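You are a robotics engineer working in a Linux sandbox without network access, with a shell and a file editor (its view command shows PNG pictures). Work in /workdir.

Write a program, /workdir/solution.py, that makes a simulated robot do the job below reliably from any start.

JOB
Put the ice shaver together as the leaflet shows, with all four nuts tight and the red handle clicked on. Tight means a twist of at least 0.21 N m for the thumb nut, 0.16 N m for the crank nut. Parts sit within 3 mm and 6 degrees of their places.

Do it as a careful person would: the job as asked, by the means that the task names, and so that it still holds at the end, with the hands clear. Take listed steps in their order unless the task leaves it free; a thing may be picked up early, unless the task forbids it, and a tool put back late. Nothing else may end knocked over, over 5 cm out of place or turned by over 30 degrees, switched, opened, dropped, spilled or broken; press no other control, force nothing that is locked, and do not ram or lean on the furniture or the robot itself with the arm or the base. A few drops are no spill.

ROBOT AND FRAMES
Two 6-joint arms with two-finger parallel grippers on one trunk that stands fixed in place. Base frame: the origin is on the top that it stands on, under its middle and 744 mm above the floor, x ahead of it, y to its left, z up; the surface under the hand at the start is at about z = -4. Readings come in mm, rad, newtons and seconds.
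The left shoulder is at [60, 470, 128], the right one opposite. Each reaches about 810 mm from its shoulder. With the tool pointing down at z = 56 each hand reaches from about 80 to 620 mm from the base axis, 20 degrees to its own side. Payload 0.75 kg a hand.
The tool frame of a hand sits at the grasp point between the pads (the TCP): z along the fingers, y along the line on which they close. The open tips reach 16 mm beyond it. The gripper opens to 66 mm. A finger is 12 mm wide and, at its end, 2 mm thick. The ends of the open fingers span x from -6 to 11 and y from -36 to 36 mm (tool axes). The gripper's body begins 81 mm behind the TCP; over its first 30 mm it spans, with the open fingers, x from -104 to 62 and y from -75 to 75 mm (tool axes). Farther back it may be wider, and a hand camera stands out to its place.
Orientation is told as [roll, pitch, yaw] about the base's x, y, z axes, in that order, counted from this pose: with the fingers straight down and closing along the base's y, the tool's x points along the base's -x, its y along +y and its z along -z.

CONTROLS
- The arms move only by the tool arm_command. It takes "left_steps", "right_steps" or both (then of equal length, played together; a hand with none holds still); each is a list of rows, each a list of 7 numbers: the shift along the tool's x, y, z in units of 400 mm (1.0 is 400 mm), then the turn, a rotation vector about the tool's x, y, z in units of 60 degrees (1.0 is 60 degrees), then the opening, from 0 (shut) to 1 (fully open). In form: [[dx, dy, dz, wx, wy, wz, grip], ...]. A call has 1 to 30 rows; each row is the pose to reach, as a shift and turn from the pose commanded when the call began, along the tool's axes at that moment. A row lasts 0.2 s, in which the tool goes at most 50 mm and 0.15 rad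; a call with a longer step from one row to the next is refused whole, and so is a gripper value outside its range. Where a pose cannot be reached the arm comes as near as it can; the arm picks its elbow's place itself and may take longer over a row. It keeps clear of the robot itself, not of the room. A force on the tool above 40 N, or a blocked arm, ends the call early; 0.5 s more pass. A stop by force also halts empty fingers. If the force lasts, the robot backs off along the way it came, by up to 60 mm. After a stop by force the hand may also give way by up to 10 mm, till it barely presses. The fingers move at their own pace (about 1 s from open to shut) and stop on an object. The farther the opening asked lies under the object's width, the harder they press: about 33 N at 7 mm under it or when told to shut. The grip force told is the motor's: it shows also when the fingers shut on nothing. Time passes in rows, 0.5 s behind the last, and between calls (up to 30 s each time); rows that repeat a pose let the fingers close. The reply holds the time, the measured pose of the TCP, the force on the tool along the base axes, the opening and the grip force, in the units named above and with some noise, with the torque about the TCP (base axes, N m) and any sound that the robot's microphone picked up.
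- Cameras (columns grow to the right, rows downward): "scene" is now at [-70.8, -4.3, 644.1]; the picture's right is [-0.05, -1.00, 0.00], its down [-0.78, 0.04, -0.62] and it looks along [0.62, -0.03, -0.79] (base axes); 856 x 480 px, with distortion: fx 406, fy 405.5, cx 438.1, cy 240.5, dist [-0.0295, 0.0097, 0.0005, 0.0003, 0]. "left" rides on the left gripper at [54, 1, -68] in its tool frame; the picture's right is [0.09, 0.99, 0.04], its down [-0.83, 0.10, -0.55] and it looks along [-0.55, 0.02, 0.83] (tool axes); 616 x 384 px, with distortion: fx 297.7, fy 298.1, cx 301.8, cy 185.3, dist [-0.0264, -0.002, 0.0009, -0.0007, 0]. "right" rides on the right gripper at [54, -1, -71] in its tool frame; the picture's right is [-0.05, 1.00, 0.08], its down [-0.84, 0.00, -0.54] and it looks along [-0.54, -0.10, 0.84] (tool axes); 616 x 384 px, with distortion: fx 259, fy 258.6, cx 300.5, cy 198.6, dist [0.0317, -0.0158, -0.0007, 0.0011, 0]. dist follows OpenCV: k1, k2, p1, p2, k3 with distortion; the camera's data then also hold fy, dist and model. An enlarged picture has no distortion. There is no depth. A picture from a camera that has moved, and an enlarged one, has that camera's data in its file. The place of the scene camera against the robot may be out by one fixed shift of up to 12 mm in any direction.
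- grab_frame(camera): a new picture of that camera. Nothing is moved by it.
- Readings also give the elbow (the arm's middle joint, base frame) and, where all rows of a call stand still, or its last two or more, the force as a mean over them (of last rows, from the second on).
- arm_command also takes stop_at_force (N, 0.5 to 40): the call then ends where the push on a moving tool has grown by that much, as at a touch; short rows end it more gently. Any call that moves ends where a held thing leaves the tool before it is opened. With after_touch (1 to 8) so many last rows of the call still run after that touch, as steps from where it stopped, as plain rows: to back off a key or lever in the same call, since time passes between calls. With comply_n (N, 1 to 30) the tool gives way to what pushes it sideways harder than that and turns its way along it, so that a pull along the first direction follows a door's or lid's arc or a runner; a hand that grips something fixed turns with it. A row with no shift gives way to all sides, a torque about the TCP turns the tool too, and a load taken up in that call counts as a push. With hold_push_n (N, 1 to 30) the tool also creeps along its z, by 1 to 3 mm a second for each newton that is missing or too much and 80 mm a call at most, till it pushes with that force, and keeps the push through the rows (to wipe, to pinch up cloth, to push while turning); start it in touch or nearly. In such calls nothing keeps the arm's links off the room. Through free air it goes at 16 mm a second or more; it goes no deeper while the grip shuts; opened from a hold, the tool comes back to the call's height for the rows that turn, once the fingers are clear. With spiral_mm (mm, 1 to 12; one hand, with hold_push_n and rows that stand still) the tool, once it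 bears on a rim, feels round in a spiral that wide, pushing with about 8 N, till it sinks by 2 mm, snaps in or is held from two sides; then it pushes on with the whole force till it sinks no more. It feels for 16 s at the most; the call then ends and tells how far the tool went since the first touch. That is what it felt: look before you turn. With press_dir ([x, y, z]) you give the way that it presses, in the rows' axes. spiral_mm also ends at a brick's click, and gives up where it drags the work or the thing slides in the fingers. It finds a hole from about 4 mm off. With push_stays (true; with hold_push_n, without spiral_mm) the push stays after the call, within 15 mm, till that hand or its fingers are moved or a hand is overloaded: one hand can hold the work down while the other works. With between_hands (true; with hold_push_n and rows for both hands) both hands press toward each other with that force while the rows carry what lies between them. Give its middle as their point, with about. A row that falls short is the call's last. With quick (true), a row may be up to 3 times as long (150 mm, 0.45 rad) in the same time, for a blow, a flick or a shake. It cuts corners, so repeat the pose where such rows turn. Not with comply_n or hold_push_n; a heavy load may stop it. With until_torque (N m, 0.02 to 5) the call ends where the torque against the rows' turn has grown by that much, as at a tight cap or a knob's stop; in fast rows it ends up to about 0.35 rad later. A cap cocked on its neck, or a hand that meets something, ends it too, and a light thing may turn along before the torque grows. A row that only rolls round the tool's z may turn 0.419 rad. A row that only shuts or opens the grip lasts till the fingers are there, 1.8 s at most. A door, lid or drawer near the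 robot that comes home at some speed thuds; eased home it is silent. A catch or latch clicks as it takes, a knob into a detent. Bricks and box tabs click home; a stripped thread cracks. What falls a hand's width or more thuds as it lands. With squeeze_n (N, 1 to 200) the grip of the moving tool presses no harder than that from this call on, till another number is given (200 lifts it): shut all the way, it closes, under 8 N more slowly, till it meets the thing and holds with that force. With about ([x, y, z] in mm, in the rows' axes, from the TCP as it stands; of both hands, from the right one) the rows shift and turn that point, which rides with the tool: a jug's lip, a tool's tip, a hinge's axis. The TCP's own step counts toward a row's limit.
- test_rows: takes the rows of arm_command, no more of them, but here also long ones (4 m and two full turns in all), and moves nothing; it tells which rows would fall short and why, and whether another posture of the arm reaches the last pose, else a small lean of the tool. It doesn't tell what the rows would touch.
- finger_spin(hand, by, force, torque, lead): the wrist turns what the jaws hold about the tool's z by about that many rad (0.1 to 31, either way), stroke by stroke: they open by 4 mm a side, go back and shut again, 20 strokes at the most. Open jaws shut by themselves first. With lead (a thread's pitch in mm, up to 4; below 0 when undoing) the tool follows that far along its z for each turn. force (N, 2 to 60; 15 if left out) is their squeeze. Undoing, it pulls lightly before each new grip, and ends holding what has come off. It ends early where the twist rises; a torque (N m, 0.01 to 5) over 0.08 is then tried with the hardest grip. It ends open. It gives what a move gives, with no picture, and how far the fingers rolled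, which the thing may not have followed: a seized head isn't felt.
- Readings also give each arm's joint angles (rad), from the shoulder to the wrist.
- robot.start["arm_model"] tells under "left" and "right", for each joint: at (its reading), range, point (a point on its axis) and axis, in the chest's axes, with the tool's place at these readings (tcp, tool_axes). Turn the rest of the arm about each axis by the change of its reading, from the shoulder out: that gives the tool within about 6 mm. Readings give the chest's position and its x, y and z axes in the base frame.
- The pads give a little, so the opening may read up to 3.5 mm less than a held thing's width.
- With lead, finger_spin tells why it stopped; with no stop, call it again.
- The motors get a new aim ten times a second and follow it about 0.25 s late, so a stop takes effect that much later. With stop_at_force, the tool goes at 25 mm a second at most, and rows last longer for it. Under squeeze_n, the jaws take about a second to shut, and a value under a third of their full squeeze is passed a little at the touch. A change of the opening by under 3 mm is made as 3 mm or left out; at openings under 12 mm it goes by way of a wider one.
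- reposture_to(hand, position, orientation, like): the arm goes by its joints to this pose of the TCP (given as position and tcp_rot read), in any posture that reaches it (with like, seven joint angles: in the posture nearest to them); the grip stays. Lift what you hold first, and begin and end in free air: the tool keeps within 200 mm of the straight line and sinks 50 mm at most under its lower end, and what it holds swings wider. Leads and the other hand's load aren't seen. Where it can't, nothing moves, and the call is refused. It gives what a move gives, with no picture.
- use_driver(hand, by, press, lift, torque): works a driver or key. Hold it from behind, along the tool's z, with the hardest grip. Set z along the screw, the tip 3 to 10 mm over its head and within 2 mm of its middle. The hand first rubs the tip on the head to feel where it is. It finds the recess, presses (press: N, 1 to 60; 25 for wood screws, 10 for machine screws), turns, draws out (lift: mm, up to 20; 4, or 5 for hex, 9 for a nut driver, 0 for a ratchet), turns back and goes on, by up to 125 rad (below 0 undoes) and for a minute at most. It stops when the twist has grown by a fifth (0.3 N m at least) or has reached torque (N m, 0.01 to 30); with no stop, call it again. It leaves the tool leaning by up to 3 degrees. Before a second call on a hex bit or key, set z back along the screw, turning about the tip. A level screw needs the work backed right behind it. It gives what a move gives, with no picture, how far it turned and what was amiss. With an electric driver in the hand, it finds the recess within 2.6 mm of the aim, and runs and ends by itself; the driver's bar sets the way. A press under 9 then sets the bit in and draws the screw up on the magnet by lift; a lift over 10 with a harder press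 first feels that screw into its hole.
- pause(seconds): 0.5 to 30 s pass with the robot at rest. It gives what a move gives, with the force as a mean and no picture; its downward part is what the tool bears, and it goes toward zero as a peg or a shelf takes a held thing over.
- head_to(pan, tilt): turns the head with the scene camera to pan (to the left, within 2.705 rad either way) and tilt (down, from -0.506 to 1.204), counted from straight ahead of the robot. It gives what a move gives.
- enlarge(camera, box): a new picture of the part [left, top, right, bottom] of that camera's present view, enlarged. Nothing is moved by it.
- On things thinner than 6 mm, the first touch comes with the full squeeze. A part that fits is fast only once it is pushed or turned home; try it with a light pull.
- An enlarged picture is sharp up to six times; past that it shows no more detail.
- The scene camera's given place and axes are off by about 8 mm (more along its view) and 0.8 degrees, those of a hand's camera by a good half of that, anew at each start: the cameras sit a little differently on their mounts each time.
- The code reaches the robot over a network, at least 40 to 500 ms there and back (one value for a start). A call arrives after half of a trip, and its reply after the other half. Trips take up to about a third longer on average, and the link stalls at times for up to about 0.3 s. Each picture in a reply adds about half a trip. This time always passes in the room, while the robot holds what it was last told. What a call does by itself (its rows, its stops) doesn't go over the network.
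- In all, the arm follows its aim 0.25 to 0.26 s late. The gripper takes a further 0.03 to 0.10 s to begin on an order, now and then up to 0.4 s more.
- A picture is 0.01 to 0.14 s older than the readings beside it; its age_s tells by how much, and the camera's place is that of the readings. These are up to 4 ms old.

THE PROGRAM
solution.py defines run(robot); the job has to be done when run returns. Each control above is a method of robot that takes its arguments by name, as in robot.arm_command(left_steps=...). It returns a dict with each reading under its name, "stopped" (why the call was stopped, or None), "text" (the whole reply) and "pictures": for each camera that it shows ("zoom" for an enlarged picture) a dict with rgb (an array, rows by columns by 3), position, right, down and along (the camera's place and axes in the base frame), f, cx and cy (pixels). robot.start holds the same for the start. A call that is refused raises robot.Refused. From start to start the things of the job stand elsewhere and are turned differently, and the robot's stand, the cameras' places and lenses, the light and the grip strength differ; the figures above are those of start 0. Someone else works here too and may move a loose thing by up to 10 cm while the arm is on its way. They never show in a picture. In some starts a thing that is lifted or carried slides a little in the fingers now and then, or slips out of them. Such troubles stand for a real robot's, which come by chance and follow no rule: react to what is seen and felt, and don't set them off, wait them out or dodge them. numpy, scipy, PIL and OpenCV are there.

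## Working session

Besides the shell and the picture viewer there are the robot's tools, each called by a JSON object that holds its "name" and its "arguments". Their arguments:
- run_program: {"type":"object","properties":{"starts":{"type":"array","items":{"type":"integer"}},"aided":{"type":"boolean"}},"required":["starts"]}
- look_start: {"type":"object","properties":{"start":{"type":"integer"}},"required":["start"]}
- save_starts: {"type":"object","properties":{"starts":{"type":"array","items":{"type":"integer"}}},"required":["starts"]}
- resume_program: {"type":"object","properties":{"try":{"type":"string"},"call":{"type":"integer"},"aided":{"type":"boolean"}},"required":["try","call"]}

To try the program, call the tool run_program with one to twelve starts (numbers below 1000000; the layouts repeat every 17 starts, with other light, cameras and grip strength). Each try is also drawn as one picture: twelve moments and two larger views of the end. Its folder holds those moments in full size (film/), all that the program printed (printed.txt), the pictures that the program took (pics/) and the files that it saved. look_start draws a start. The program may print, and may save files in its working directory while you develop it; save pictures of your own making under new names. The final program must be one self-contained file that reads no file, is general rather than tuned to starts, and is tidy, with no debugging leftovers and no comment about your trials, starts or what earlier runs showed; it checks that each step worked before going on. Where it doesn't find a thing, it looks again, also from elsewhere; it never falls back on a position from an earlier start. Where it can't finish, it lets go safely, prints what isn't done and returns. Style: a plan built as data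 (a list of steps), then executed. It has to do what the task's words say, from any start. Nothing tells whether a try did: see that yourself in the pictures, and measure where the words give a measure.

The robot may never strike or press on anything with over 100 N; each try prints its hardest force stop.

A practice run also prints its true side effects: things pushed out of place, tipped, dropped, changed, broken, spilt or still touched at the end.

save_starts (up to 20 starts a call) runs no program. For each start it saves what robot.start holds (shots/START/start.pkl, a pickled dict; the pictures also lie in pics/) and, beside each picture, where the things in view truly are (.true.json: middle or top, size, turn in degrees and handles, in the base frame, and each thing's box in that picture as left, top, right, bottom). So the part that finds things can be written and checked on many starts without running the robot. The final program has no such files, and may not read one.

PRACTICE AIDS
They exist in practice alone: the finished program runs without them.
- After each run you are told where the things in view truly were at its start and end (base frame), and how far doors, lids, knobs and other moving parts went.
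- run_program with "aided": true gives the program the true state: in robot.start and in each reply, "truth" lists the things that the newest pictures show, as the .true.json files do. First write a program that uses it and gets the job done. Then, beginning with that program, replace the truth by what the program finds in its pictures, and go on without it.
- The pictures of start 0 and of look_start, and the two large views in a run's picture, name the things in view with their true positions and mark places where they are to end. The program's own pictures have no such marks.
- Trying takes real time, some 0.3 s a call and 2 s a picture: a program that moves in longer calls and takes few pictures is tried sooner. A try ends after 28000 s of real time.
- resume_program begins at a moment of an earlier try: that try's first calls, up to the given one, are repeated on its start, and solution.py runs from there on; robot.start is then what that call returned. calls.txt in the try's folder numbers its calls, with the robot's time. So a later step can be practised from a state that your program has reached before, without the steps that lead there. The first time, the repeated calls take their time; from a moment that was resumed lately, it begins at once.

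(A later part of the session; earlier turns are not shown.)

```bash
cd /workdir; cat src/70_fitter*
```

```text
# ---------------------------------------------------------------- handling

Hold = namedtuple("Hold", "width tip offset tilt")
HOLDS = {
    "cup": Hold(1, 37, 29.4, 30),
    "leg": Hold(20, 60, 0, 20),
    "deck": Hold(4.3, 11, 31.85, 40),
    "thumb nut": Hold(28, 4.5, 0, 30),
    "disc": Hold(12, 5, 0, 20),
    "chamber": Hold(58, 46, 0, 30),
    "pusher": Hold(14, 68, 0, 40),
    "head": Hold(58, 9.5, 0, 40),
    "bush": Hold(30, 16, 0, 40),
    "crank": Hold(24, 11.5, 0, 40),
    "crank nut": Hold(28, 4.5, 0, 30),
    "handle": Hold(27, 24, 0, 40),
}

Grasp = namedtuple("Grasp", "hand tilt side pick_yaw put_yaw")
Stroke = namedtuple("Stroke", "tilt first last")
Pinch = namedtuple("Pinch", "q force")


def holding_pose(part, at, yaw, tilt, side=1):
    hold = HOLDS[part.kind]
    tip = np.array([6.5 * np.tan(tilt), side * hold.offset * part.size, hold.tip * part.size + 4 * np.sin(tilt)])
    return tool_pose(carry(upright(at, yaw), tip), yaw, tilt)


def carrying_pose(part, goal, yaw):
    """The tool pose, facing about along yaw, at which the held part is upright at goal."""
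    twist = wrap(yaw - facing(goal @ inverse(part.T)))
    if part.looks.period:
        twist -= wrap(twist, np.radians(part.looks.period))
    return goal @ upright((0, 0, 0), twist) @ inverse(part.T)


def opening_for(part, margin):
    return min(HOLDS[part.kind].width * part.size + 2 * margin, OPEN)


def twisted(T, axis, angle, drop=0.0):
    """A pose turned clockwise about an upright axis, and lowered."""
    return upright(axis - UP * drop, -angle) @ pose(-axis) @ T


class Fitter(Cell):
    """Takes parts and fits them to the shaver."""

    LEAD = 1.25 / (2 * np.pi)

    def __init__(self, robot):
        super().__init__(robot)
        self.mounted, self.grasp, self.shunned = {}, None, []
        self.pinch, self.snaps = None, 0

    def seat(self, place, gate=None):
        """Where a part belongs, lined up with what it has to pass at a gate."""
        height = self.bench.fitted(place.support).to_world((*place.at, place.height))[2]
        kind, above = gate or (place.gates[-1][0], 0)
        guide = self.bench.fitted(kind)
        x, y, _ = guide.to_world((*place.at, (height - guide.p[2]) / guide.size + above))
        return upright((x, y, height), yaw_of(self.bench.base.T) + place.yaw)

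    def holds(self, hand, part):
        width = HOLDS[part.kind].width * part.size
        return hand.opening == 0 and max(width - 4.5, 0.7) < hand.width < width + 3.5

    def look_in_hand(self, hand, guide=None):
        """Measures how the held part lies in the fingers, and the shaver against it."""
        part, others = hand.held, []
        if not self.holds(hand, part):
            raise Trouble(f"the {part.kind} has left the hand")
        if guide and guide is not self.bench.base:
            lean = 0.008 if guide.kind in LEANING else 1e-4
            others.append(Loose(guide, [0.4, 0.4, 0.2, lean, lean, 0.01 if guide.looks.period else 1e-4]))
        views = self.pictures(hand, part.p)
        pinch = Frame(pose(FINGERTIP), hand)
        rock = span(0.1, 0.025) if HOLDS[part.kind].offset else 0
        swivel = span(0.15, 0.025) if part.looks.period else 0
        ranges = [span(3, 1.5), 0, np.arange(-3, 8, 1.5), rock, span(0.3, 0.03), swivel]
        lean = 0.008 if "nut" in part.kind else 0.03
        spread = [1.2, 0.5, 1.2, lean, lean, 0.03 if part.looks.period else 0.003]
        part.attach(pinch)
        try:
            seen = self.adjust(views, part, pinch, spread, ranges, others)
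        finally:
            part.attach(hand)
        note(seen.max() < 0.42, "held", part.kind, seen)
        if seen.max() < self.SEEN:
            raise Trouble(f"the {part.kind} is not seen in the hand")

    # choosing a grasp

    def stance(self, hand, part, T, rise, *margins):
        """How awkward it is to come down by rise to the tool pose T; infinite where it cannot be done."""
        low, high = hand.joints_for(T), hand.joints_for(raised(T, rise))
        if not (hand.linkage.allows(low) and hand.linkage.allows(high)) or high[2] < 0.42 or abs(low[5]) > 2.7:
            return np.inf
        points = gripper_points(*(opening_for(part, margin) for margin in margins))
        room = min(self.clearance(hand, points, raised(T, height), [part] + self.other(hand).bodies)
                   for height in (0, rise / 2, rise))
        if room < 1.5 or self.post.gap(carry(hand.linkage.forward(low), points)) < 0:
            return np.inf
        return 12 / room + 8 * max(0.8 - high[2], 0) + 0.3 * abs(low[5]) + abs(low[3])

    def choose(self, hand, part, start, goal, rise):
        """The least awkward grasp with which this hand can take a part at start and put it at goal, or None."""
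        hold, period = HOLDS[part.kind], np.radians(part.looks.period)
        yaws = np.radians(np.arange(-180, 180, 15))
        askew = yaw_of(start) - yaw_of(goal) if period else 0.0
        shunned = sum(6 * np.cos(yaws + askew - yaw) ** 4 for at, yaw in self.shunned if norm(at - start[:3, 3]) < 15)
        options = []
        for tilt, side in product(np.radians(np.arange(0, hold.tilt + 1, 10)), (1, -1) if hold.offset else (1,)):
            put = np.array([self.stance(hand, part, holding_pose(part, goal[:3, 3], yaw, tilt, side), rise, 4)
                            for yaw in yaws])
            if np.isfinite(put).any():
                pick = np.array([self.stance(hand, part, holding_pose(part, start[:3, 3], yaw + askew, tilt, side), 24, 6, 1)
                                 for yaw in yaws])
                cost = (0.7 * pick + shunned)[:, None] + put + 3 * tilt
                if period:
                    cost[np.abs(wrap(yaws[:, None] - yaws, period)) > 0.01] = np.inf
                i, j = np.unravel_index(cost.argmin(), cost.shape)
                options.append((cost[i, j], Grasp(hand, tilt, side, yaws[i] + askew, yaws[j])))
        cost, grasp = min(options, key=lambda option: option[0], default=(np.inf, None))
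        note(False, "choose", hand.side, part.kind, cost, grasp and np.degrees([grasp.tilt, grasp.pick_yaw, grasp.put_yaw]))
        return grasp if np.isfinite(cost) else None

    # taking and putting down

    def pick(self, part, grasp):
        hand, hold = grasp.hand, HOLDS[part.kind]

        def goal(height):
            return raised(holding_pose(part, part.p, grasp.pick_yaw, grasp.tilt, grasp.side), height)

        if self.watcher is hand:
            self.watcher = None
        if not self.watcher or self.clearance(hand, PALM_POINTS, goal(100), self.bench.parts + [self.post]) < 55:
            self.park(self.other(hand))
        hand.grip(opening_for(part, 6))
        self.travel(hand, self.within_reach(hand, goal(55)))
        self.look_at(hand, part, search=True)
        self.shunned.append((part.p, grasp.pick_yaw))
        hand.glide(goal(21))
        self.look_at(hand, part)
        hand.line_to(goal(0), 6)
        note(hand.above(goal(0)) > 2, "at grasp", part.kind, hand.above(goal(0)), step_between(goal(0), hand.T) * DEG)
        if hand.above(goal(0)) > 2:
            hand.dip(goal(0), FINGERTIP)
        if hand.above(goal(0)) > 2.5:
            raise Trouble(f"the fingers met something beside the {part.kind}")
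        hand.trim(goal(0), FINGERTIP, 1.2)
        hand.grip(0)
        note(False, "gripped", hand.width, hold.width * part.size, hand.reply[hand.side + "_grip_force"])
        if not self.holds(hand, part):
            raise Trouble(f"the fingers missed the {part.kind}")
        part.attach(hand)
        part.T[1, 3] = -grasp.side * hold.offset * part.size
        hand.held, self.grasp = part, grasp
        self.shunned.pop()
        self.lift(hand, 30)
        self.look_in_hand(hand)

    def release(self, hand, parent=None):
        part, hand.held = hand.held, None
        part.attach(parent)
        self.back_off(hand, part)

    def back_off(self, hand, part):
        hand.ease()
        hand.grip(opening_for(part, 4))
        self.lift(hand, max(part.to_world(part.shape.corners)[:, 2]) + 25 - carry(hand.T, FINGERTIP)[2])

    def spots(self):
        """Bare places on the table between the arms, the roomiest first."""
        bodies = self.bench.parts + self.bench.trays + [self.post]
        spots = [np.array([x, y, self.bench.table]) for x, y in product((125, 145, 165), (0, -40, 40, -80, 80))]
        rooms = [min(body.gap([spot + UP * 10]) for body in bodies) for spot in spots]
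        for room, spot in sorted(zip(rooms, spots), key=lambda item: abs(item[1][1]) - item[0]):
            if room > 40 and self.bench.is_bare(spot):
                yield spot

    def set_down(self, hand, goal, yaw):
        """Stands the held part on the table."""
        part = hand.held
        self.travel(hand, raised(carrying_pose(part, goal, yaw), 35))
        self.look_in_hand(hand)
        hand.glide(raised(carrying_pose(part, goal, yaw), 7))
        for _ in range(3):
            if hand.above(carrying_pose(part, goal, yaw)) > 1:
                hand.dip(raised(carrying_pose(part, goal, yaw), -2), part.T[:3, 3])
        note(abs(part.p[2] - goal[2, 3]) > 1.5, "set down", part.p - goal[:3, 3], lean_of(part.world()) * 57.3)
        self.release(hand)
        part.T = upright((*part.p[:2], goal[2, 3]), yaw_of(part.T))

    def fetch(self, place):
        """Takes a part for this place with a hand that can fit it, passing it across the table if need be."""
        parts = sorted((part for part in self.bench.loose() if part.kind == place.kind), key=lambda part: norm(part.p))
        if not parts:
            raise Trouble(f"no {place.kind} is in sight")
        seat, rise = raised(self.seat(place), place.rest + 3), self.headroom(place) - place.rest - 3
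        part = next((part for part in parts if self.at_shaver(part.p)), parts[0])
        for hand in self.hands:
            grasp = self.choose(hand, part, part.T, seat, rise)
            if grasp:
                return self.pick(part, grasp)
        for spot in self.spots():
            for (taker, giver), yaw in product((self.hands, self.hands[::-1]), (0, 1.5, -1.5)[:3 if part.looks.period else 1]):
                between = upright(spot, yaw_of(part.T) + yaw)
                first = self.choose(giver, part, part.T, between, 35)
                second = first and self.choose(taker, part, between, seat, rise)
                if second:
                    self.park(taker)
                    self.pick(part, first)
                    self.set_down(giver, between, first.put_yaw)
                    return self.pick(part, second)
        raise Trouble(f"the {place.kind} is out of reach")

    # fitting

    def headroom(self, place):
        """How far over its seat a part is brought first."""
        return place.gates[0][1] * self.bench.size + 25

    def work_down(self, hand, goal, within=2.0):
        """Lowers the held part a short way, wiggling it if it catches. Tells whether it got there."""
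        point = hand.held.T[:3, 3]
        hand.dip(goal, point)
        for depth in (2.5, 4.5):
            if hand.above(goal, point) > within:
                note(True, "caught", hand.held.kind, hand.above(goal, point), carry(hand.T, point) - carry(goal, point), hand.force)
                hand.wiggle(goal, point, depth)
                hand.dip(goal, point)
        return hand.above(goal, point) < within + 0.5

    def insert(self, place):
        """Brings the held part down to its seat, lining it up before each narrow place."""
        hand = self.grasp.hand
        part, size = hand.held, self.bench.size

        def goal(gate, height):
            return raised(carrying_pose(part, self.seat(place, gate), self.grasp.put_yaw), height)

        def slide(gate, height):
            """Goes down in stages, so that a jam shows before it is forced."""
            now = hand.above(goal(gate, 0))
            for stage in np.linspace(now, height, int(abs(now - height) / 20) + 2)[1:]:
                hand.line_to(goal(gate, stage), 7)
                if hand.above(goal(gate, stage)) > 5 and not self.work_down(hand, goal(gate, stage), 3):
                    raise Trouble(f"the {part.kind} jams")

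        def enter(gate):
            for _ in range(4):
                slide(gate, gate[1] * size + 7)
                for _ in range(3):
                    hand.trim(goal(gate, 0), part.T[:3, 3])
                    self.look_in_hand(hand, self.bench.fitted(gate[0]))
                    miss = part.p - self.seat(place, gate)[:3, 3]
                    note(False, "over the gate", gate, miss, lean_of(part.world()) * 57.3)
                    askew = norm(turn_vector(inverse(hand.T) @ goal(gate, 0))) > 0.04
                    if askew or miss[2] < gate[1] * size + 1:
                        hand.line_to(goal(gate, gate[1] * size + 7), 7)
                    elif norm(miss[:2]) < 0.7:
                        break
                if self.work_down(hand, goal(gate, max(gate[1] - 7, place.rest) * size)):
                    return
            raise Trouble(f"the {part.kind} does not go in")

        over = self.within_reach(hand, goal(place.gates[0], self.headroom(place)))
        top = max(other.to_world(other.shape.corners)[:, 2].max() for other in self.bench.shaver())
        clear = max(top + 15 - carry(over, part.T[:3, 3])[2], 0)
        self.travel(hand, self.within_reach(hand, raised(over, clear)))
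        self.watch(self.other(hand))
        self.look_in_hand(hand)
        hand.line_to(self.within_reach(hand, goal(place.gates[0], self.headroom(place) - 4)))
        for gate in place.gates:
            enter(gate)
        rest = place.rest * size
        if hand.above(goal(None, rest)) > 12:
            slide(None, rest + 6)
            hand.trim(goal(None, 0), part.T[:3, 3], 0.8)
        for _ in range(3):
            self.work_down(hand, goal(None, rest - 1), 3)
            self.look_in_hand(hand)
            miss = part.p - self.seat(place)[:3, 3]
            note(abs(miss[2] - rest) > 1.2, "down", part.kind, miss, lean_of(part.world()) * 57.3)
            if miss[2] < rest + 2:
                return
        raise Trouble(f"the {part.kind} does not go home")

    def inspect(self, hand, place, part):
        """Measures a part on the shaver, and tells how far it is over its seat."""
        spread = [1, 1, 1.5, 0.03, 0.03, 0.03 if part.looks.period else 1e-4]
        if "nut" in part.kind:
            spread = [0.4, 0.4, 1.5, 1e-4, 1e-4, 1e-4]
        views = self.pictures(hand, part.middle)
        seen = self.adjust(views, part, part, spread, [span(3, 1.5), span(3, 1.5), span(10, 1.0), 0, 0, 0])
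        miss, lean = part.p - self.seat(place)[:3, 3], lean_of(part.world())
        note(False, "inspect", part.kind, seen, miss, lean * 57.3)
        play = 2 if place.support in LEANING else 1
        if (seen.max() < self.SEEN or norm(miss[:2]) > 2.8 * play or lean > 0.06 + 0.03 * play
                or miss[2] > place.rest * part.size + 2.5):
            note(True, "inspect", part.kind, seen, miss, lean * 57.3)
            del self.mounted[place]
            part.attach(None)
            raise Trouble(f"the {part.kind} does not sit right")
        if part.kind not in LEANING:
            part.T = upright(part.T[:3, 3] + part.T[:3, 2] * (1, 1, 0) * part.shape.ball[0][2], yaw_of(part.T))
        return miss[2]

    def mount(self, place):
        """Takes a part and puts it in its place."""
        if place not in self.mounted:
            if not any(hand.held for hand in self.hands):
                self.fetch(place)
            self.snaps = sum(hand.snaps for hand in self.hands)
            self.insert(place)
            hand = self.grasp.hand
            if place.finish:
                place.finish(self, hand, place)
            self.mounted[place] = hand.held
            self.release(hand, self.bench.base)
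        self.inspect(self.grasp.hand, place, self.mounted[place])

    # pressing

    def press_home(self, place, top, gap):
        """Presses on the top of a push-fit part with both fingertips, gap apart, until it is home."""
        hand, part = self.right, self.mounted[place]
        way = part.p - hand.linkage.shoulder
        points = gripper_points(gap * part.size)

        def goal(height):
            T = tool_pose(self.seat(place)[:3, 3] + UP * (top * part.size + height), yaw, tilt)
            return T @ pose(FINGERTIP - corner)

        self.make_way(hand)
        for tilt, aside in product(np.radians([0, 10, 20, 30, 40]), (0, 0.5, -0.5)):
            yaw, corner = np.arctan2(way[1], way[0]) + aside, FINGERTIP + (5 * (tilt > 0), 0, 0)
            high = hand.joints_for(goal(35))
            if hand.linkage.allows(high) and high[2] > 0.5 and self.clearance(hand, points, goal(2), [part]) > 1:
                break
        else:
            raise Trouble(f"the {part.kind} is out of reach")
        hand.grip(gap * part.size + 8)
        self.travel(hand, self.within_reach(hand, goal(30)))
        height = self.inspect(hand, place, part)
        hand.line_to(goal(height + 5), 7)
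        hand.trim(goal(0), corner, 0.8)
        hand.grip(gap * part.size)
        hand.dip(goal(height), corner)
        drift = np.zeros(3)
        for force in range(3, 61, 3):
            target = goal(hand.above(goal(0), corner) - 1.5)
            hand.press(pose(-drift) @ target, corner, force)
            drift += (carry(hand.T, corner) - carry(target, corner)) * (0.5, 0.5, 0)
            height = hand.above(goal(0), corner)
            note(False, "press", force, carry(hand.T, corner) - carry(goal(0), corner), hand.force)
            if height < -5 or hand.force[2] > (24 if height < 1 else 32):
                break
        hand.ease()
        self.lift(hand, 25)
        if self.inspect(hand, place, part) > 1.5:
            raise Trouble(f"the {part.kind} does not go home")

    # screwing

    def can_hold(self, hand, part, T):
        q = hand.joints_for(raised(T, 10))
        room = self.clearance(hand, gripper_points(opening_for(part, 4)), T, [part])
        return hand.linkage.allows(q) and hand.linkage.allows(hand.joints_for(T)) and q[2] > 0.5 and room > 1

    def stroke_for(self, hand, part, at):
        """The most upright long stroke with which this hand can turn a nut."""
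        way = at - hand.linkage.shoulder
        yaws = np.arctan2(way[1], way[0]) + span(2.6, 0.1)
        for least, tilt in product((18, 8), np.radians(np.arange(0, 43, 6))):
            runs, count = label([self.can_hold(hand, part, holding_pose(part, at, yaw, tilt)) for yaw in yaws])
            run = max((yaws[runs == k + 1] for k in range(count)), key=len, default=[])
            if len(run) > least and hand.linkage.allows(hand.joints_for(raised(holding_pose(part, at, run.mean(), tilt), 35))):
                return Stroke(tilt, run[-1], run[0])
        raise Trouble(f"the {part.kind} cannot be turned")

    def twist(self, hand, axis, start, angle, drop=0.0, push=0.0):
        """Turns the tool from the pose start clockwise about an upright axis."""
        count = int(abs(angle) / (0.25 if lean_of(start) > np.pi - 0.07 else 0.12)) + 1
        poses = [twisted(start, axis, angle * share, drop * share) for share in np.arange(1, count + 1) / count]
        hand.follow([hand.bearing(hand.joints_for(T), FINGERTIP, push) for T in [start] * 2 * (push > 0) + poses], quick=True)
        return poses[-1]

    def start_thread(self, hand, place):
        """Gives the held nut a first part of a turn."""
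        axis = self.seat(place)[:3, 3]
        for angle in (2.0, 1.5, 1.0, 0.5):
            if all(self.can_hold(hand, hand.held, twisted(hand.T, axis, share * angle)) for share in (0.3, 0.6, 1)):
                self.twist(hand, axis, hand.T, angle, self.LEAD * angle + 1)
                return

    def tighten(self, hand, axis, T, angle, torque, push):
        """Turns a nut by up to angle with a firm grip, feeling after each small step. Tells whether it came tight."""
        idle = []
        for _ in range(4):
            T = self.twist(hand, axis, T, 0.04)
            idle.append(hand.twisting())
        hand.grip(0)
        felt, angle = 0.0, angle - 0.16
        while angle > 0 and felt < torque:
            if self.pinch and felt > 0.1:
                self.lean_on_crank()
            step = np.clip((torque - felt) / 3, 0.03, 0.1)
            T = self.twist(hand, axis, T, step, 0, push)
            felt, angle = hand.twisting() - np.mean(idle), angle - step
            note(False, "felt", angle, felt, np.mean(idle), *((self.pinch.force, hand.reply["left_wrist_force"][2], rel(hand)) if self.pinch else ()))
        return felt >= torque

    def screw(self, place, torque, push=0.0, margin=0.5):
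        """Runs a nut down in quick strokes, bearing on it by push, to a margin over its seat; then tightens it by feel."""
        hand, part = self.right, self.mounted[place]
        self.make_way(hand)
        stroke = self.stroke_for(hand, part, self.seat(place)[:3, 3])
        whole, expected = stroke.first - stroke.last, np.inf
        note(False, "stroke", np.degrees(stroke))

        def grip_at(yaw):
            return holding_pose(part, np.r_[self.seat(place)[:2, 3], part.p[2]], yaw, stroke.tilt)

        hand.grip(opening_for(part, 4))
        self.travel(hand, self.within_reach(hand, raised(grip_at(stroke.first - whole / 2), 32)))
        self.inspect(hand, place, part)
        hand.line_to(grip_at(stroke.first - whole / 2), 7)
        while expected > margin - 4:
            hand.ease()
            hand.grip(opening_for(part, 4))
            angle = wrap(stroke.first - facing(hand.T) - 2.8) + 2.8
            self.twist(hand, self.seat(place)[:3, 3], grip_at(stroke.first - angle), -angle)
            height = self.inspect(hand, place, part)
            expected = min(expected, height)
            if height > expected + 2.5:
                break
            axis, start = self.seat(place)[:3, 3], grip_at(stroke.first)
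            hand.trim(start, FINGERTIP, 1.2)
            angle = min(whole, (expected - margin) / self.LEAD)
            if angle > min(1.2, 0.9 * whole):
                hand.grip(0, 200 if push else 8)
                self.twist(hand, axis, start, angle, self.LEAD * angle, push)
                part.T = raised(part.T, -self.LEAD * angle)
            elif self.tighten(hand, axis, start, whole, torque, 0.7 * push):
                self.back_off(hand, part)
                if self.inspect(hand, place, part) < 2.5:
                    return
                break
            else:
                angle = whole
            expected -= 0.8 * self.LEAD * angle
        raise Trouble(f"the {part.kind} does not come tight")

    # the crank

    def find_crank(self, hand):
        """Finds which way the crank points, since it turns freely with the shaft."""
        crank = self.bench.fitted("crank")
        views, start, tries = self.pictures(hand, crank.p), crank.T, []
        for angle in span(np.pi, 0.035):
            crank.T = twisted(start, start[:3, 3], angle)
            tries.append((self.seen(views, crank, 3.0).sum(), crank.T))
        crank.T = max(tries, key=lambda item: item[0])[1]
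        ranges = [0, 0, 0, 0, span(0.06, 0.02), span(0.06, 0.02)]
        seen = self.adjust(views, crank, crank, [0.5, 0.5, 0.1, 0.01, 0.02, 0.03], ranges)
        note(False, "crank", seen, yaw_of(crank.world()) * 57.3, lean_of(crank.world()) * 57.3, tr(hand.robot, "k arm"))
        if seen.max() < self.SEEN:
            raise Trouble("the crank is not seen")
        return crank

    def pinch_handle(self):
        """Takes the handle and the crank under it between the level fingers of the left hand."""
        hand, handle, crank = self.left, self.bench.fitted("handle"), self.bench.fitted("crank")
        points, way = gripper_points(OPEN), handle.p - hand.linkage.shoulder

        def goal(back):
            T = tool_pose(crank.to_world((*PIN, 28)), yaw, np.pi / 2)
            return pose(carry(T, FINGERTIP), T[:3, :3] @ turn(UP * roll)) @ pose((-2, 0, -4 - back))

        self.park(self.right)
        for roll, aside in product((np.pi / 2, -np.pi / 2), (-0.6, -0.75, -0.9, -0.45, -0.3, 0.45, 0.6)):
            yaw = np.arctan2(way[1], way[0]) + aside
            if all(hand.linkage.allows(hand.joints_for(goal(back)))
                   and self.clearance(hand, points, goal(back), [crank, handle]) > 10 for back in (0, 70)):
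                break
        else:
            raise Trouble("the handle is out of reach")
        hand.grip(OPEN)
        self.watcher = None
        self.travel(hand, goal(70))
        self.localise(hand)
        handle.attach(crank)
        self.find_crank(hand)
        hand.line_to(goal(32), 6)
        self.find_crank(hand)
        self.pinch = Pinch(hand.q, 0.0)
        hand.line_to(goal(0), 6)
        for _ in range(2):
            miss = hand.p - goal(0)[:3, 3]
            note(False, "at handle", miss)
            if norm(miss) > 2:
                hand.line_to(pose(-0.3 * miss) @ goal(0), 3)
        hand.grip(0)
        note(False, "pinched", hand.width / handle.size, hand.reply["left_grip_force"])
        self.pinch, self.watcher = Pinch(hand.q, 0.0), hand
        if abs(hand.width - 50.5 * handle.size) > 4:
            raise Trouble("the fingers missed the handle")

    def click_handle(self):
        """Squeezes the handle onto the crank, which is too loosely borne to be pressed on."""
        self.pinch_handle()
        if sum(hand.snaps for hand in self.hands) == self.snaps:
            raise Trouble("the handle does not click")

    def lean_on_crank(self):
        """Leans a little harder on the handle, toward the foot of the shaft, so that the crank binds on the shaft."""
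        self.pinch = Pinch(self.pinch.q, min(self.pinch.force + 0.5, 20))
        way = unit(self.bench.fitted("pusher").p + UP * 8 - self.left.p)
        self.left.push(self.pinch.q, way * self.pinch.force)

    def let_go_of_crank(self):
        hand = self.left
        hand.ease()
        hand.grip(OPEN)
        hand.line_to(hand.T @ pose((0, 0, -60)), 8)
        self.pinch = None

    def screw_crank_nut(self, place, torque, crank_place):
        """Tightens the nut on the loose shaft with the handle held, and leaves the crank pointing the right way."""
        if not self.pinch:
            self.pinch_handle()
        self.screw(place, torque, 14, -1.5)
        self.left.ease()
        crank = self.find_crank(self.right)
        astray = wrap(yaw_of(crank.world()) - yaw_of(self.seat(crank_place)))
        if 0.03 < abs(astray) < 0.5:
            self.left.line_to(twisted(self.left.T, crank.p, astray), 3)
        self.let_go_of_crank()

    # setbacks and the end

    def put_aside(self, hand):
        """Stands the held part on a bare place of the table."""
        part = hand.held
        for spot, aside in product(list(islice(self.spots(), 4)), (0, 0.5, -0.5)):
            way = spot - hand.linkage.shoulder
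            yaw = np.arctan2(way[1], way[0]) + aside
            T = carrying_pose(part, upright(spot), yaw)
            if np.isfinite(self.stance(hand, part, T, 35, 4)):
                return self.set_down(hand, upright(spot), yaw)
        raise Trouble(f"there is no room for the {part.kind}")

    def clear_hands(self):
        """Takes both hands away from the work; what is held firmly and not yet fitted is kept."""
        for hand in self.hands:
            if hand.held and not self.holds(hand, hand.held):
                self.bench.parts.remove(hand.held)
                hand.held = None
            hand.ease()
            if not hand.held and hand.opening == 0:
                hand.grip(hand.width + 9)
        if self.pinch:
            self.let_go_of_crank()
        for hand in sorted(self.hands, key=lambda hand: hand is not self.watcher):
            self.park(hand)

    def recover(self, afresh):
        """Frees the hands and finds everything again; afresh, a held part is also put down to be taken anew."""
        self.clear_hands()
        if self.bench.base:
            self.bench.review(self.left.bodies + self.right.bodies)
        for hand in self.hands:
            if afresh and hand.held:
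                self.put_aside(hand)
                self.park(hand)

    def stand_back(self):
        """Clears the hands and makes sure that the shaver still stands as it was built."""
        self.clear_hands()
        view = self.bench.head.close(self.bench.base.p + UP * 130, (230, 130))
        for kind in ("head", "crank", "crank nut", "handle"):
            part = self.bench.fitted(kind)
            fit(self.sights([view], [part]), [Loose(part, [1.5, 1.5, 0.5, 0.02, 0.02, 0.05])], (7, 4, 2))
            note(True, "end", kind, self.seen([view], part), lean_of(part.world()) * 57.3)
            if self.seen([view], part)[0] < 0.25:
                raise Trouble(f"the {kind} is not seen in its place")
```

```bash
cd /workdir; cat src/80_plan*; cat dev/build.sh; cat exp/harness.py
```

```text
# ---------------------------------------------------------------- the plan

# A part sits at a height over its support. On its way down it passes gates: (what guides it, height over the seat).
# It comes to rest that far over the seat, and may get a finishing move before it is let go.
Place = namedtuple("Place", "kind at support height gates rest finish yaw", defaults=(0, None, 0.0))
Step = namedtuple("Step", "name action arguments")

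AXIS = (0.0, 0.0)
LEGS = [Place("leg", at, "base", 15, (("base", 102),)) for at in RODS]
THUMB_NUTS = [Place("thumb nut", at, "deck", 8, (("base", 14),), 6.5, Fitter.start_thread) for at in RODS]
CUP = Place("cup", AXIS, "base", 16.3, (("base", 4),))
DECK = Place("deck", AXIS, "base", 95, (("base", 22),))
DISC = Place("disc", AXIS, "deck", 8, (("deck", 18),))
CHAMBER = Place("chamber", AXIS, "disc", 3, (("deck", 15),))
PUSHER = Place("pusher", AXIS, "disc", 8.6, (("chamber", 56), ("chamber", 48)))
HEAD = Place("head", AXIS, "chamber", 55.2, (("pusher", 64), ("chamber", 7)))
BUSH = Place("bush", AXIS, "head", 9, (("pusher", 55), ("pusher", 26), ("head", 13)), 10)
CRANK = Place("crank", AXIS, "pusher", 84, (("pusher", 29), ("pusher", 18)), yaw=np.radians(-120))
HANDLE = Place("handle", PIN, "crank", 10, (("crank", 18),), 1)
CRANK_NUT = Place("crank nut", AXIS, "pusher", 104.4, (("pusher", 9),), 6)

# The twists to be felt lie over the 0.21 and 0.16 N m that are asked, by the noise of the reading and,
# for the crank nut, by what its collar loses on the crank.
THUMB_TWIST = 0.30
CRANK_TWIST = 0.42
TRIES = 6

PLAN = [
    Step("find the parts", Fitter.get_bearings, ()),
    Step("put the cup into the base", Fitter.mount, (CUP,)),
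    *[Step(f"put leg {n} over its rod", Fitter.mount, (leg,)) for n, leg in enumerate(LEGS, 1)],
    Step("put the deck onto the legs", Fitter.mount, (DECK,)),
    *[step for n, nut in enumerate(THUMB_NUTS, 1) for step in (
        Step(f"put thumb nut {n} onto its rod", Fitter.mount, (nut,)),
        Step(f"tighten thumb nut {n}", Fitter.screw, (nut, THUMB_TWIST)))],
    Step("put the grating disc into the deck", Fitter.mount, (DISC,)),
    Step("put the chamber onto the disc", Fitter.mount, (CHAMBER,)),
    Step("put the pusher into the chamber", Fitter.mount, (PUSHER,)),
    Step("put the head onto the chamber", Fitter.mount, (HEAD,)),
    Step("put the bush into the head", Fitter.mount, (BUSH,)),
    Step("press the bush home", Fitter.press_home, (BUSH, 23, 20)),
    Step("put the crank onto the shaft", Fitter.mount, (CRANK,)),
    Step("put the crank nut onto the shaft", Fitter.mount, (CRANK_NUT,)),
    Step("put the handle onto the crank", Fitter.mount, (HANDLE,)),
    Step("click the handle on", Fitter.click_handle, ()),
    Step("tighten the crank nut", Fitter.screw_crank_nut, (CRANK_NUT, CRANK_TWIST, CRANK)),
    Step("take the hands clear and look the shaver over", Fitter.stand_back, ()),
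]


def attempt(fitter, step):
    """Carries out a step, looking again after each setback. Tells whether it got done."""
    for setbacks in range(TRIES):
        try:
            if setbacks:
                fitter.recover(afresh=setbacks % 2 == 0)
            step.action(fitter, *step.arguments)
            keep(fitter, step.name)
            return True
        except Trouble as trouble:
            print(f"{step.name}: {trouble}")
            note(True, "TROUBLE", step.name, trouble, [f.name for f in traceback.extract_tb(trouble.__traceback__)][1:], keep(fitter, "trouble"))
    return False


def run(robot):
    fitter, steps = Fitter(robot), list(PLAN)
    while steps and attempt(fitter, steps[0]):
        steps.pop(0)
    if steps:
        attempt(fitter, Step("let go safely", Fitter.recover, (True,)))
        print("Not done:", "; ".join(step.name for step in steps))
    else:
        print("The ice shaver is put together.")
#!/bin/bash
# build.sh [extra files]: solution.py from src plus development additions
cd /workdir; cat src/*.py "$@" > solution.py; python3 -c "compile(open('/workdir/solution.py').read(),'s','exec')"
import resource, pickle, time, os, traceback
np.set_printoptions(legacy='1.25', precision=2, suppress=True, linewidth=220)
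DEG = np.array([1, 1, 1, 57.3, 57.3, 57.3])
CALLS = [0]
def note(loud, *a): print('*' if loud else ' ', f'[{CALLS[0]}]', *[round(float(x), 2) if isinstance(x, float) else x for x in a], file=open('notes.txt', 'a'))
def shown(views, traces, loose):
    ims = []
    for v in views:
        im = v.rgb.clip(0, 255).astype(np.uint8); k = 500 / im.shape[0]; im = cv2.resize(im, None, fx=k, fy=k)
        for (w, b), t in traces.items():
            if w is v:
                for u, m in zip(t.u, t.match):
                    cv2.circle(im, tuple(np.rint(((u + .5) * k - .5) * 8).astype(int).tolist()), 7, (0, 255, 0) if m > .3 else (255, 0, 255), -1, cv2.LINE_AA, 3)
        ims.append(im)
    cv2.imwrite(f'o{CALLS[0]:04d}.jpg', np.hstack(ims)[..., ::-1], [cv2.IMWRITE_JPEG_QUALITY, 75])
    big = [l for l in loose if np.abs(step_between(l.mean, l.frame.T) * DEG).max() > 2]
    if big: note(True, '  fit', ' '.join(f"{getattr(l.frame, 'side', getattr(l.frame, 'kind', 'pinch'))}{(step_between(l.mean, l.frame.T) * DEG).round(1)}" for l in big))
class Proxy:
    def __init__(s, robot): s.robot = robot; s.start = robot.start; s.Refused = robot.Refused; s.truth = None
    def __getattr__(s, name):
        def call(**k):
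            CALLS[0] += 1
            r = getattr(s.robot, name)(**k)
            if r.get('truth'): s.truth = r['truth']; print(CALLS[0], [(t['name'][-9:], *t['centre'][:2], t['yaw'], t['tilt'], t['foot_top_z']) for t in s.truth], file=open('truth.txt', 'a'))
            text = r.get('text', '')
            lines = [l for l in text.split('\n') if l and not l.startswith(('left_', 'right_', 'chest', 'head', 't:')) and 'joints allow' not in l and 'stops so far' not in l]
            if name in ('grab_frame', 'enlarge'): lines = [l for l in lines if 'sound' in l or 'heard' in l]
            if lines: note(True, '!!', name, lines)
            return r
        return call
def keep(job, name):
    class P(pickle.Pickler):
        def persistent_id(s, o):
            if isinstance(o, Proxy): return ('robot', '')
            if isinstance(o, type) and globals().get(o.__name__) is o: return ('class', o.__name__)
            if isinstance(o, Shape):
                for k, v in SHAPES.items():
                    if v is o: return ('shape', k)
            if isinstance(o, Looks): return ('looks', [k for k, v in LOOKS.items() if v is o][0])
            if isinstance(o, Place): return ('place', (o.kind, o.at))
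            if isinstance(o, np.ndarray) and o.size > 100000: return ('none', '')
    P(open(f'state{CALLS[0]}.pkl', 'wb')).dump(job); note(False, '=== STATE', name, 't', max(h.reply['t'] for h in job.hands), 'cpu', round(time.process_time()), 'MB', resource.getrusage(0).ru_maxrss // 1000)
def restore(robot, path):
    class U(pickle.Unpickler):
        def persistent_load(s, p): return {'robot': lambda: robot, 'none': lambda: None, 'class': lambda: globals()[p[1]], 'shape': lambda: SHAPES[p[1]], 'looks': lambda: LOOKS[p[1]],
            'place': lambda: [t.arguments[0] for t in PLAN if t.arguments and t.arguments[0][:2] == p[1]][0]}[p[0]]()
    CALLS[0] = int(path.split('state')[-1][:-4])
    return U(open(path, 'rb')).load()

_send = Hand.send
def send(s, aims, **o):
    q0, a0 = s.q, s.aim
    try: _send(s, aims, **o)
    finally: print(CALLS[0], s.side, len(aims), 'tip', carry(s.T, FINGERTIP).round(1), 'q', s.q, 'lag', ((s.aim - s.q) * 1000).round(0), 'F', s.force, s.torque, s.width, 't', s.reply['t'], traceback.extract_stack()[-2].name, file=open('moves.txt', 'a'))
Hand.send = send
def tr(robot,*names): return [(t['name'][-6:], *t['centre'][:2], t['yaw'], t['tilt'], t['foot_top_z']) for t in robot.truth or [] if any(n in t['name'] for n in names)]
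def rel(hand):
    if not hand.robot.truth: return ''
    hand.view(); t={x['name']:x for x in hand.robot.truth}
    g=lambda n,k: t[n][k] if n in t else np.nan
    return ((g('crank nut','yaw')-g('spiked pusher','yaw')+180)%360-180, g('spiked pusher','yaw'), g('crank arm','yaw'), [g(n,'tilt') for n in ('spiked pusher','crank arm','ice chamber')])
_run = run
def run(robot):
    try: _run(Proxy(robot))
    except Exception: note(True, 'CRASH', traceback.format_exc()[-600:])
def resume(robot, path, first, last=None, recover=False, fix=None):
    robot = Proxy(robot); F = restore(robot, '/workdir/runs/' + path)
    names = [s.name for s in PLAN]; at = lambda w: next(i for i, n in enumerate(names) if w in n)
    try:
        if fix: fix(F)
        if recover: F.recover(False)
        for step in PLAN[at(first):at(last) + 1 if last else None]:
            if not attempt(F, step): break
    except Exception: note(True, 'CRASH', traceback.format_exc()[-600:])
    return F
```

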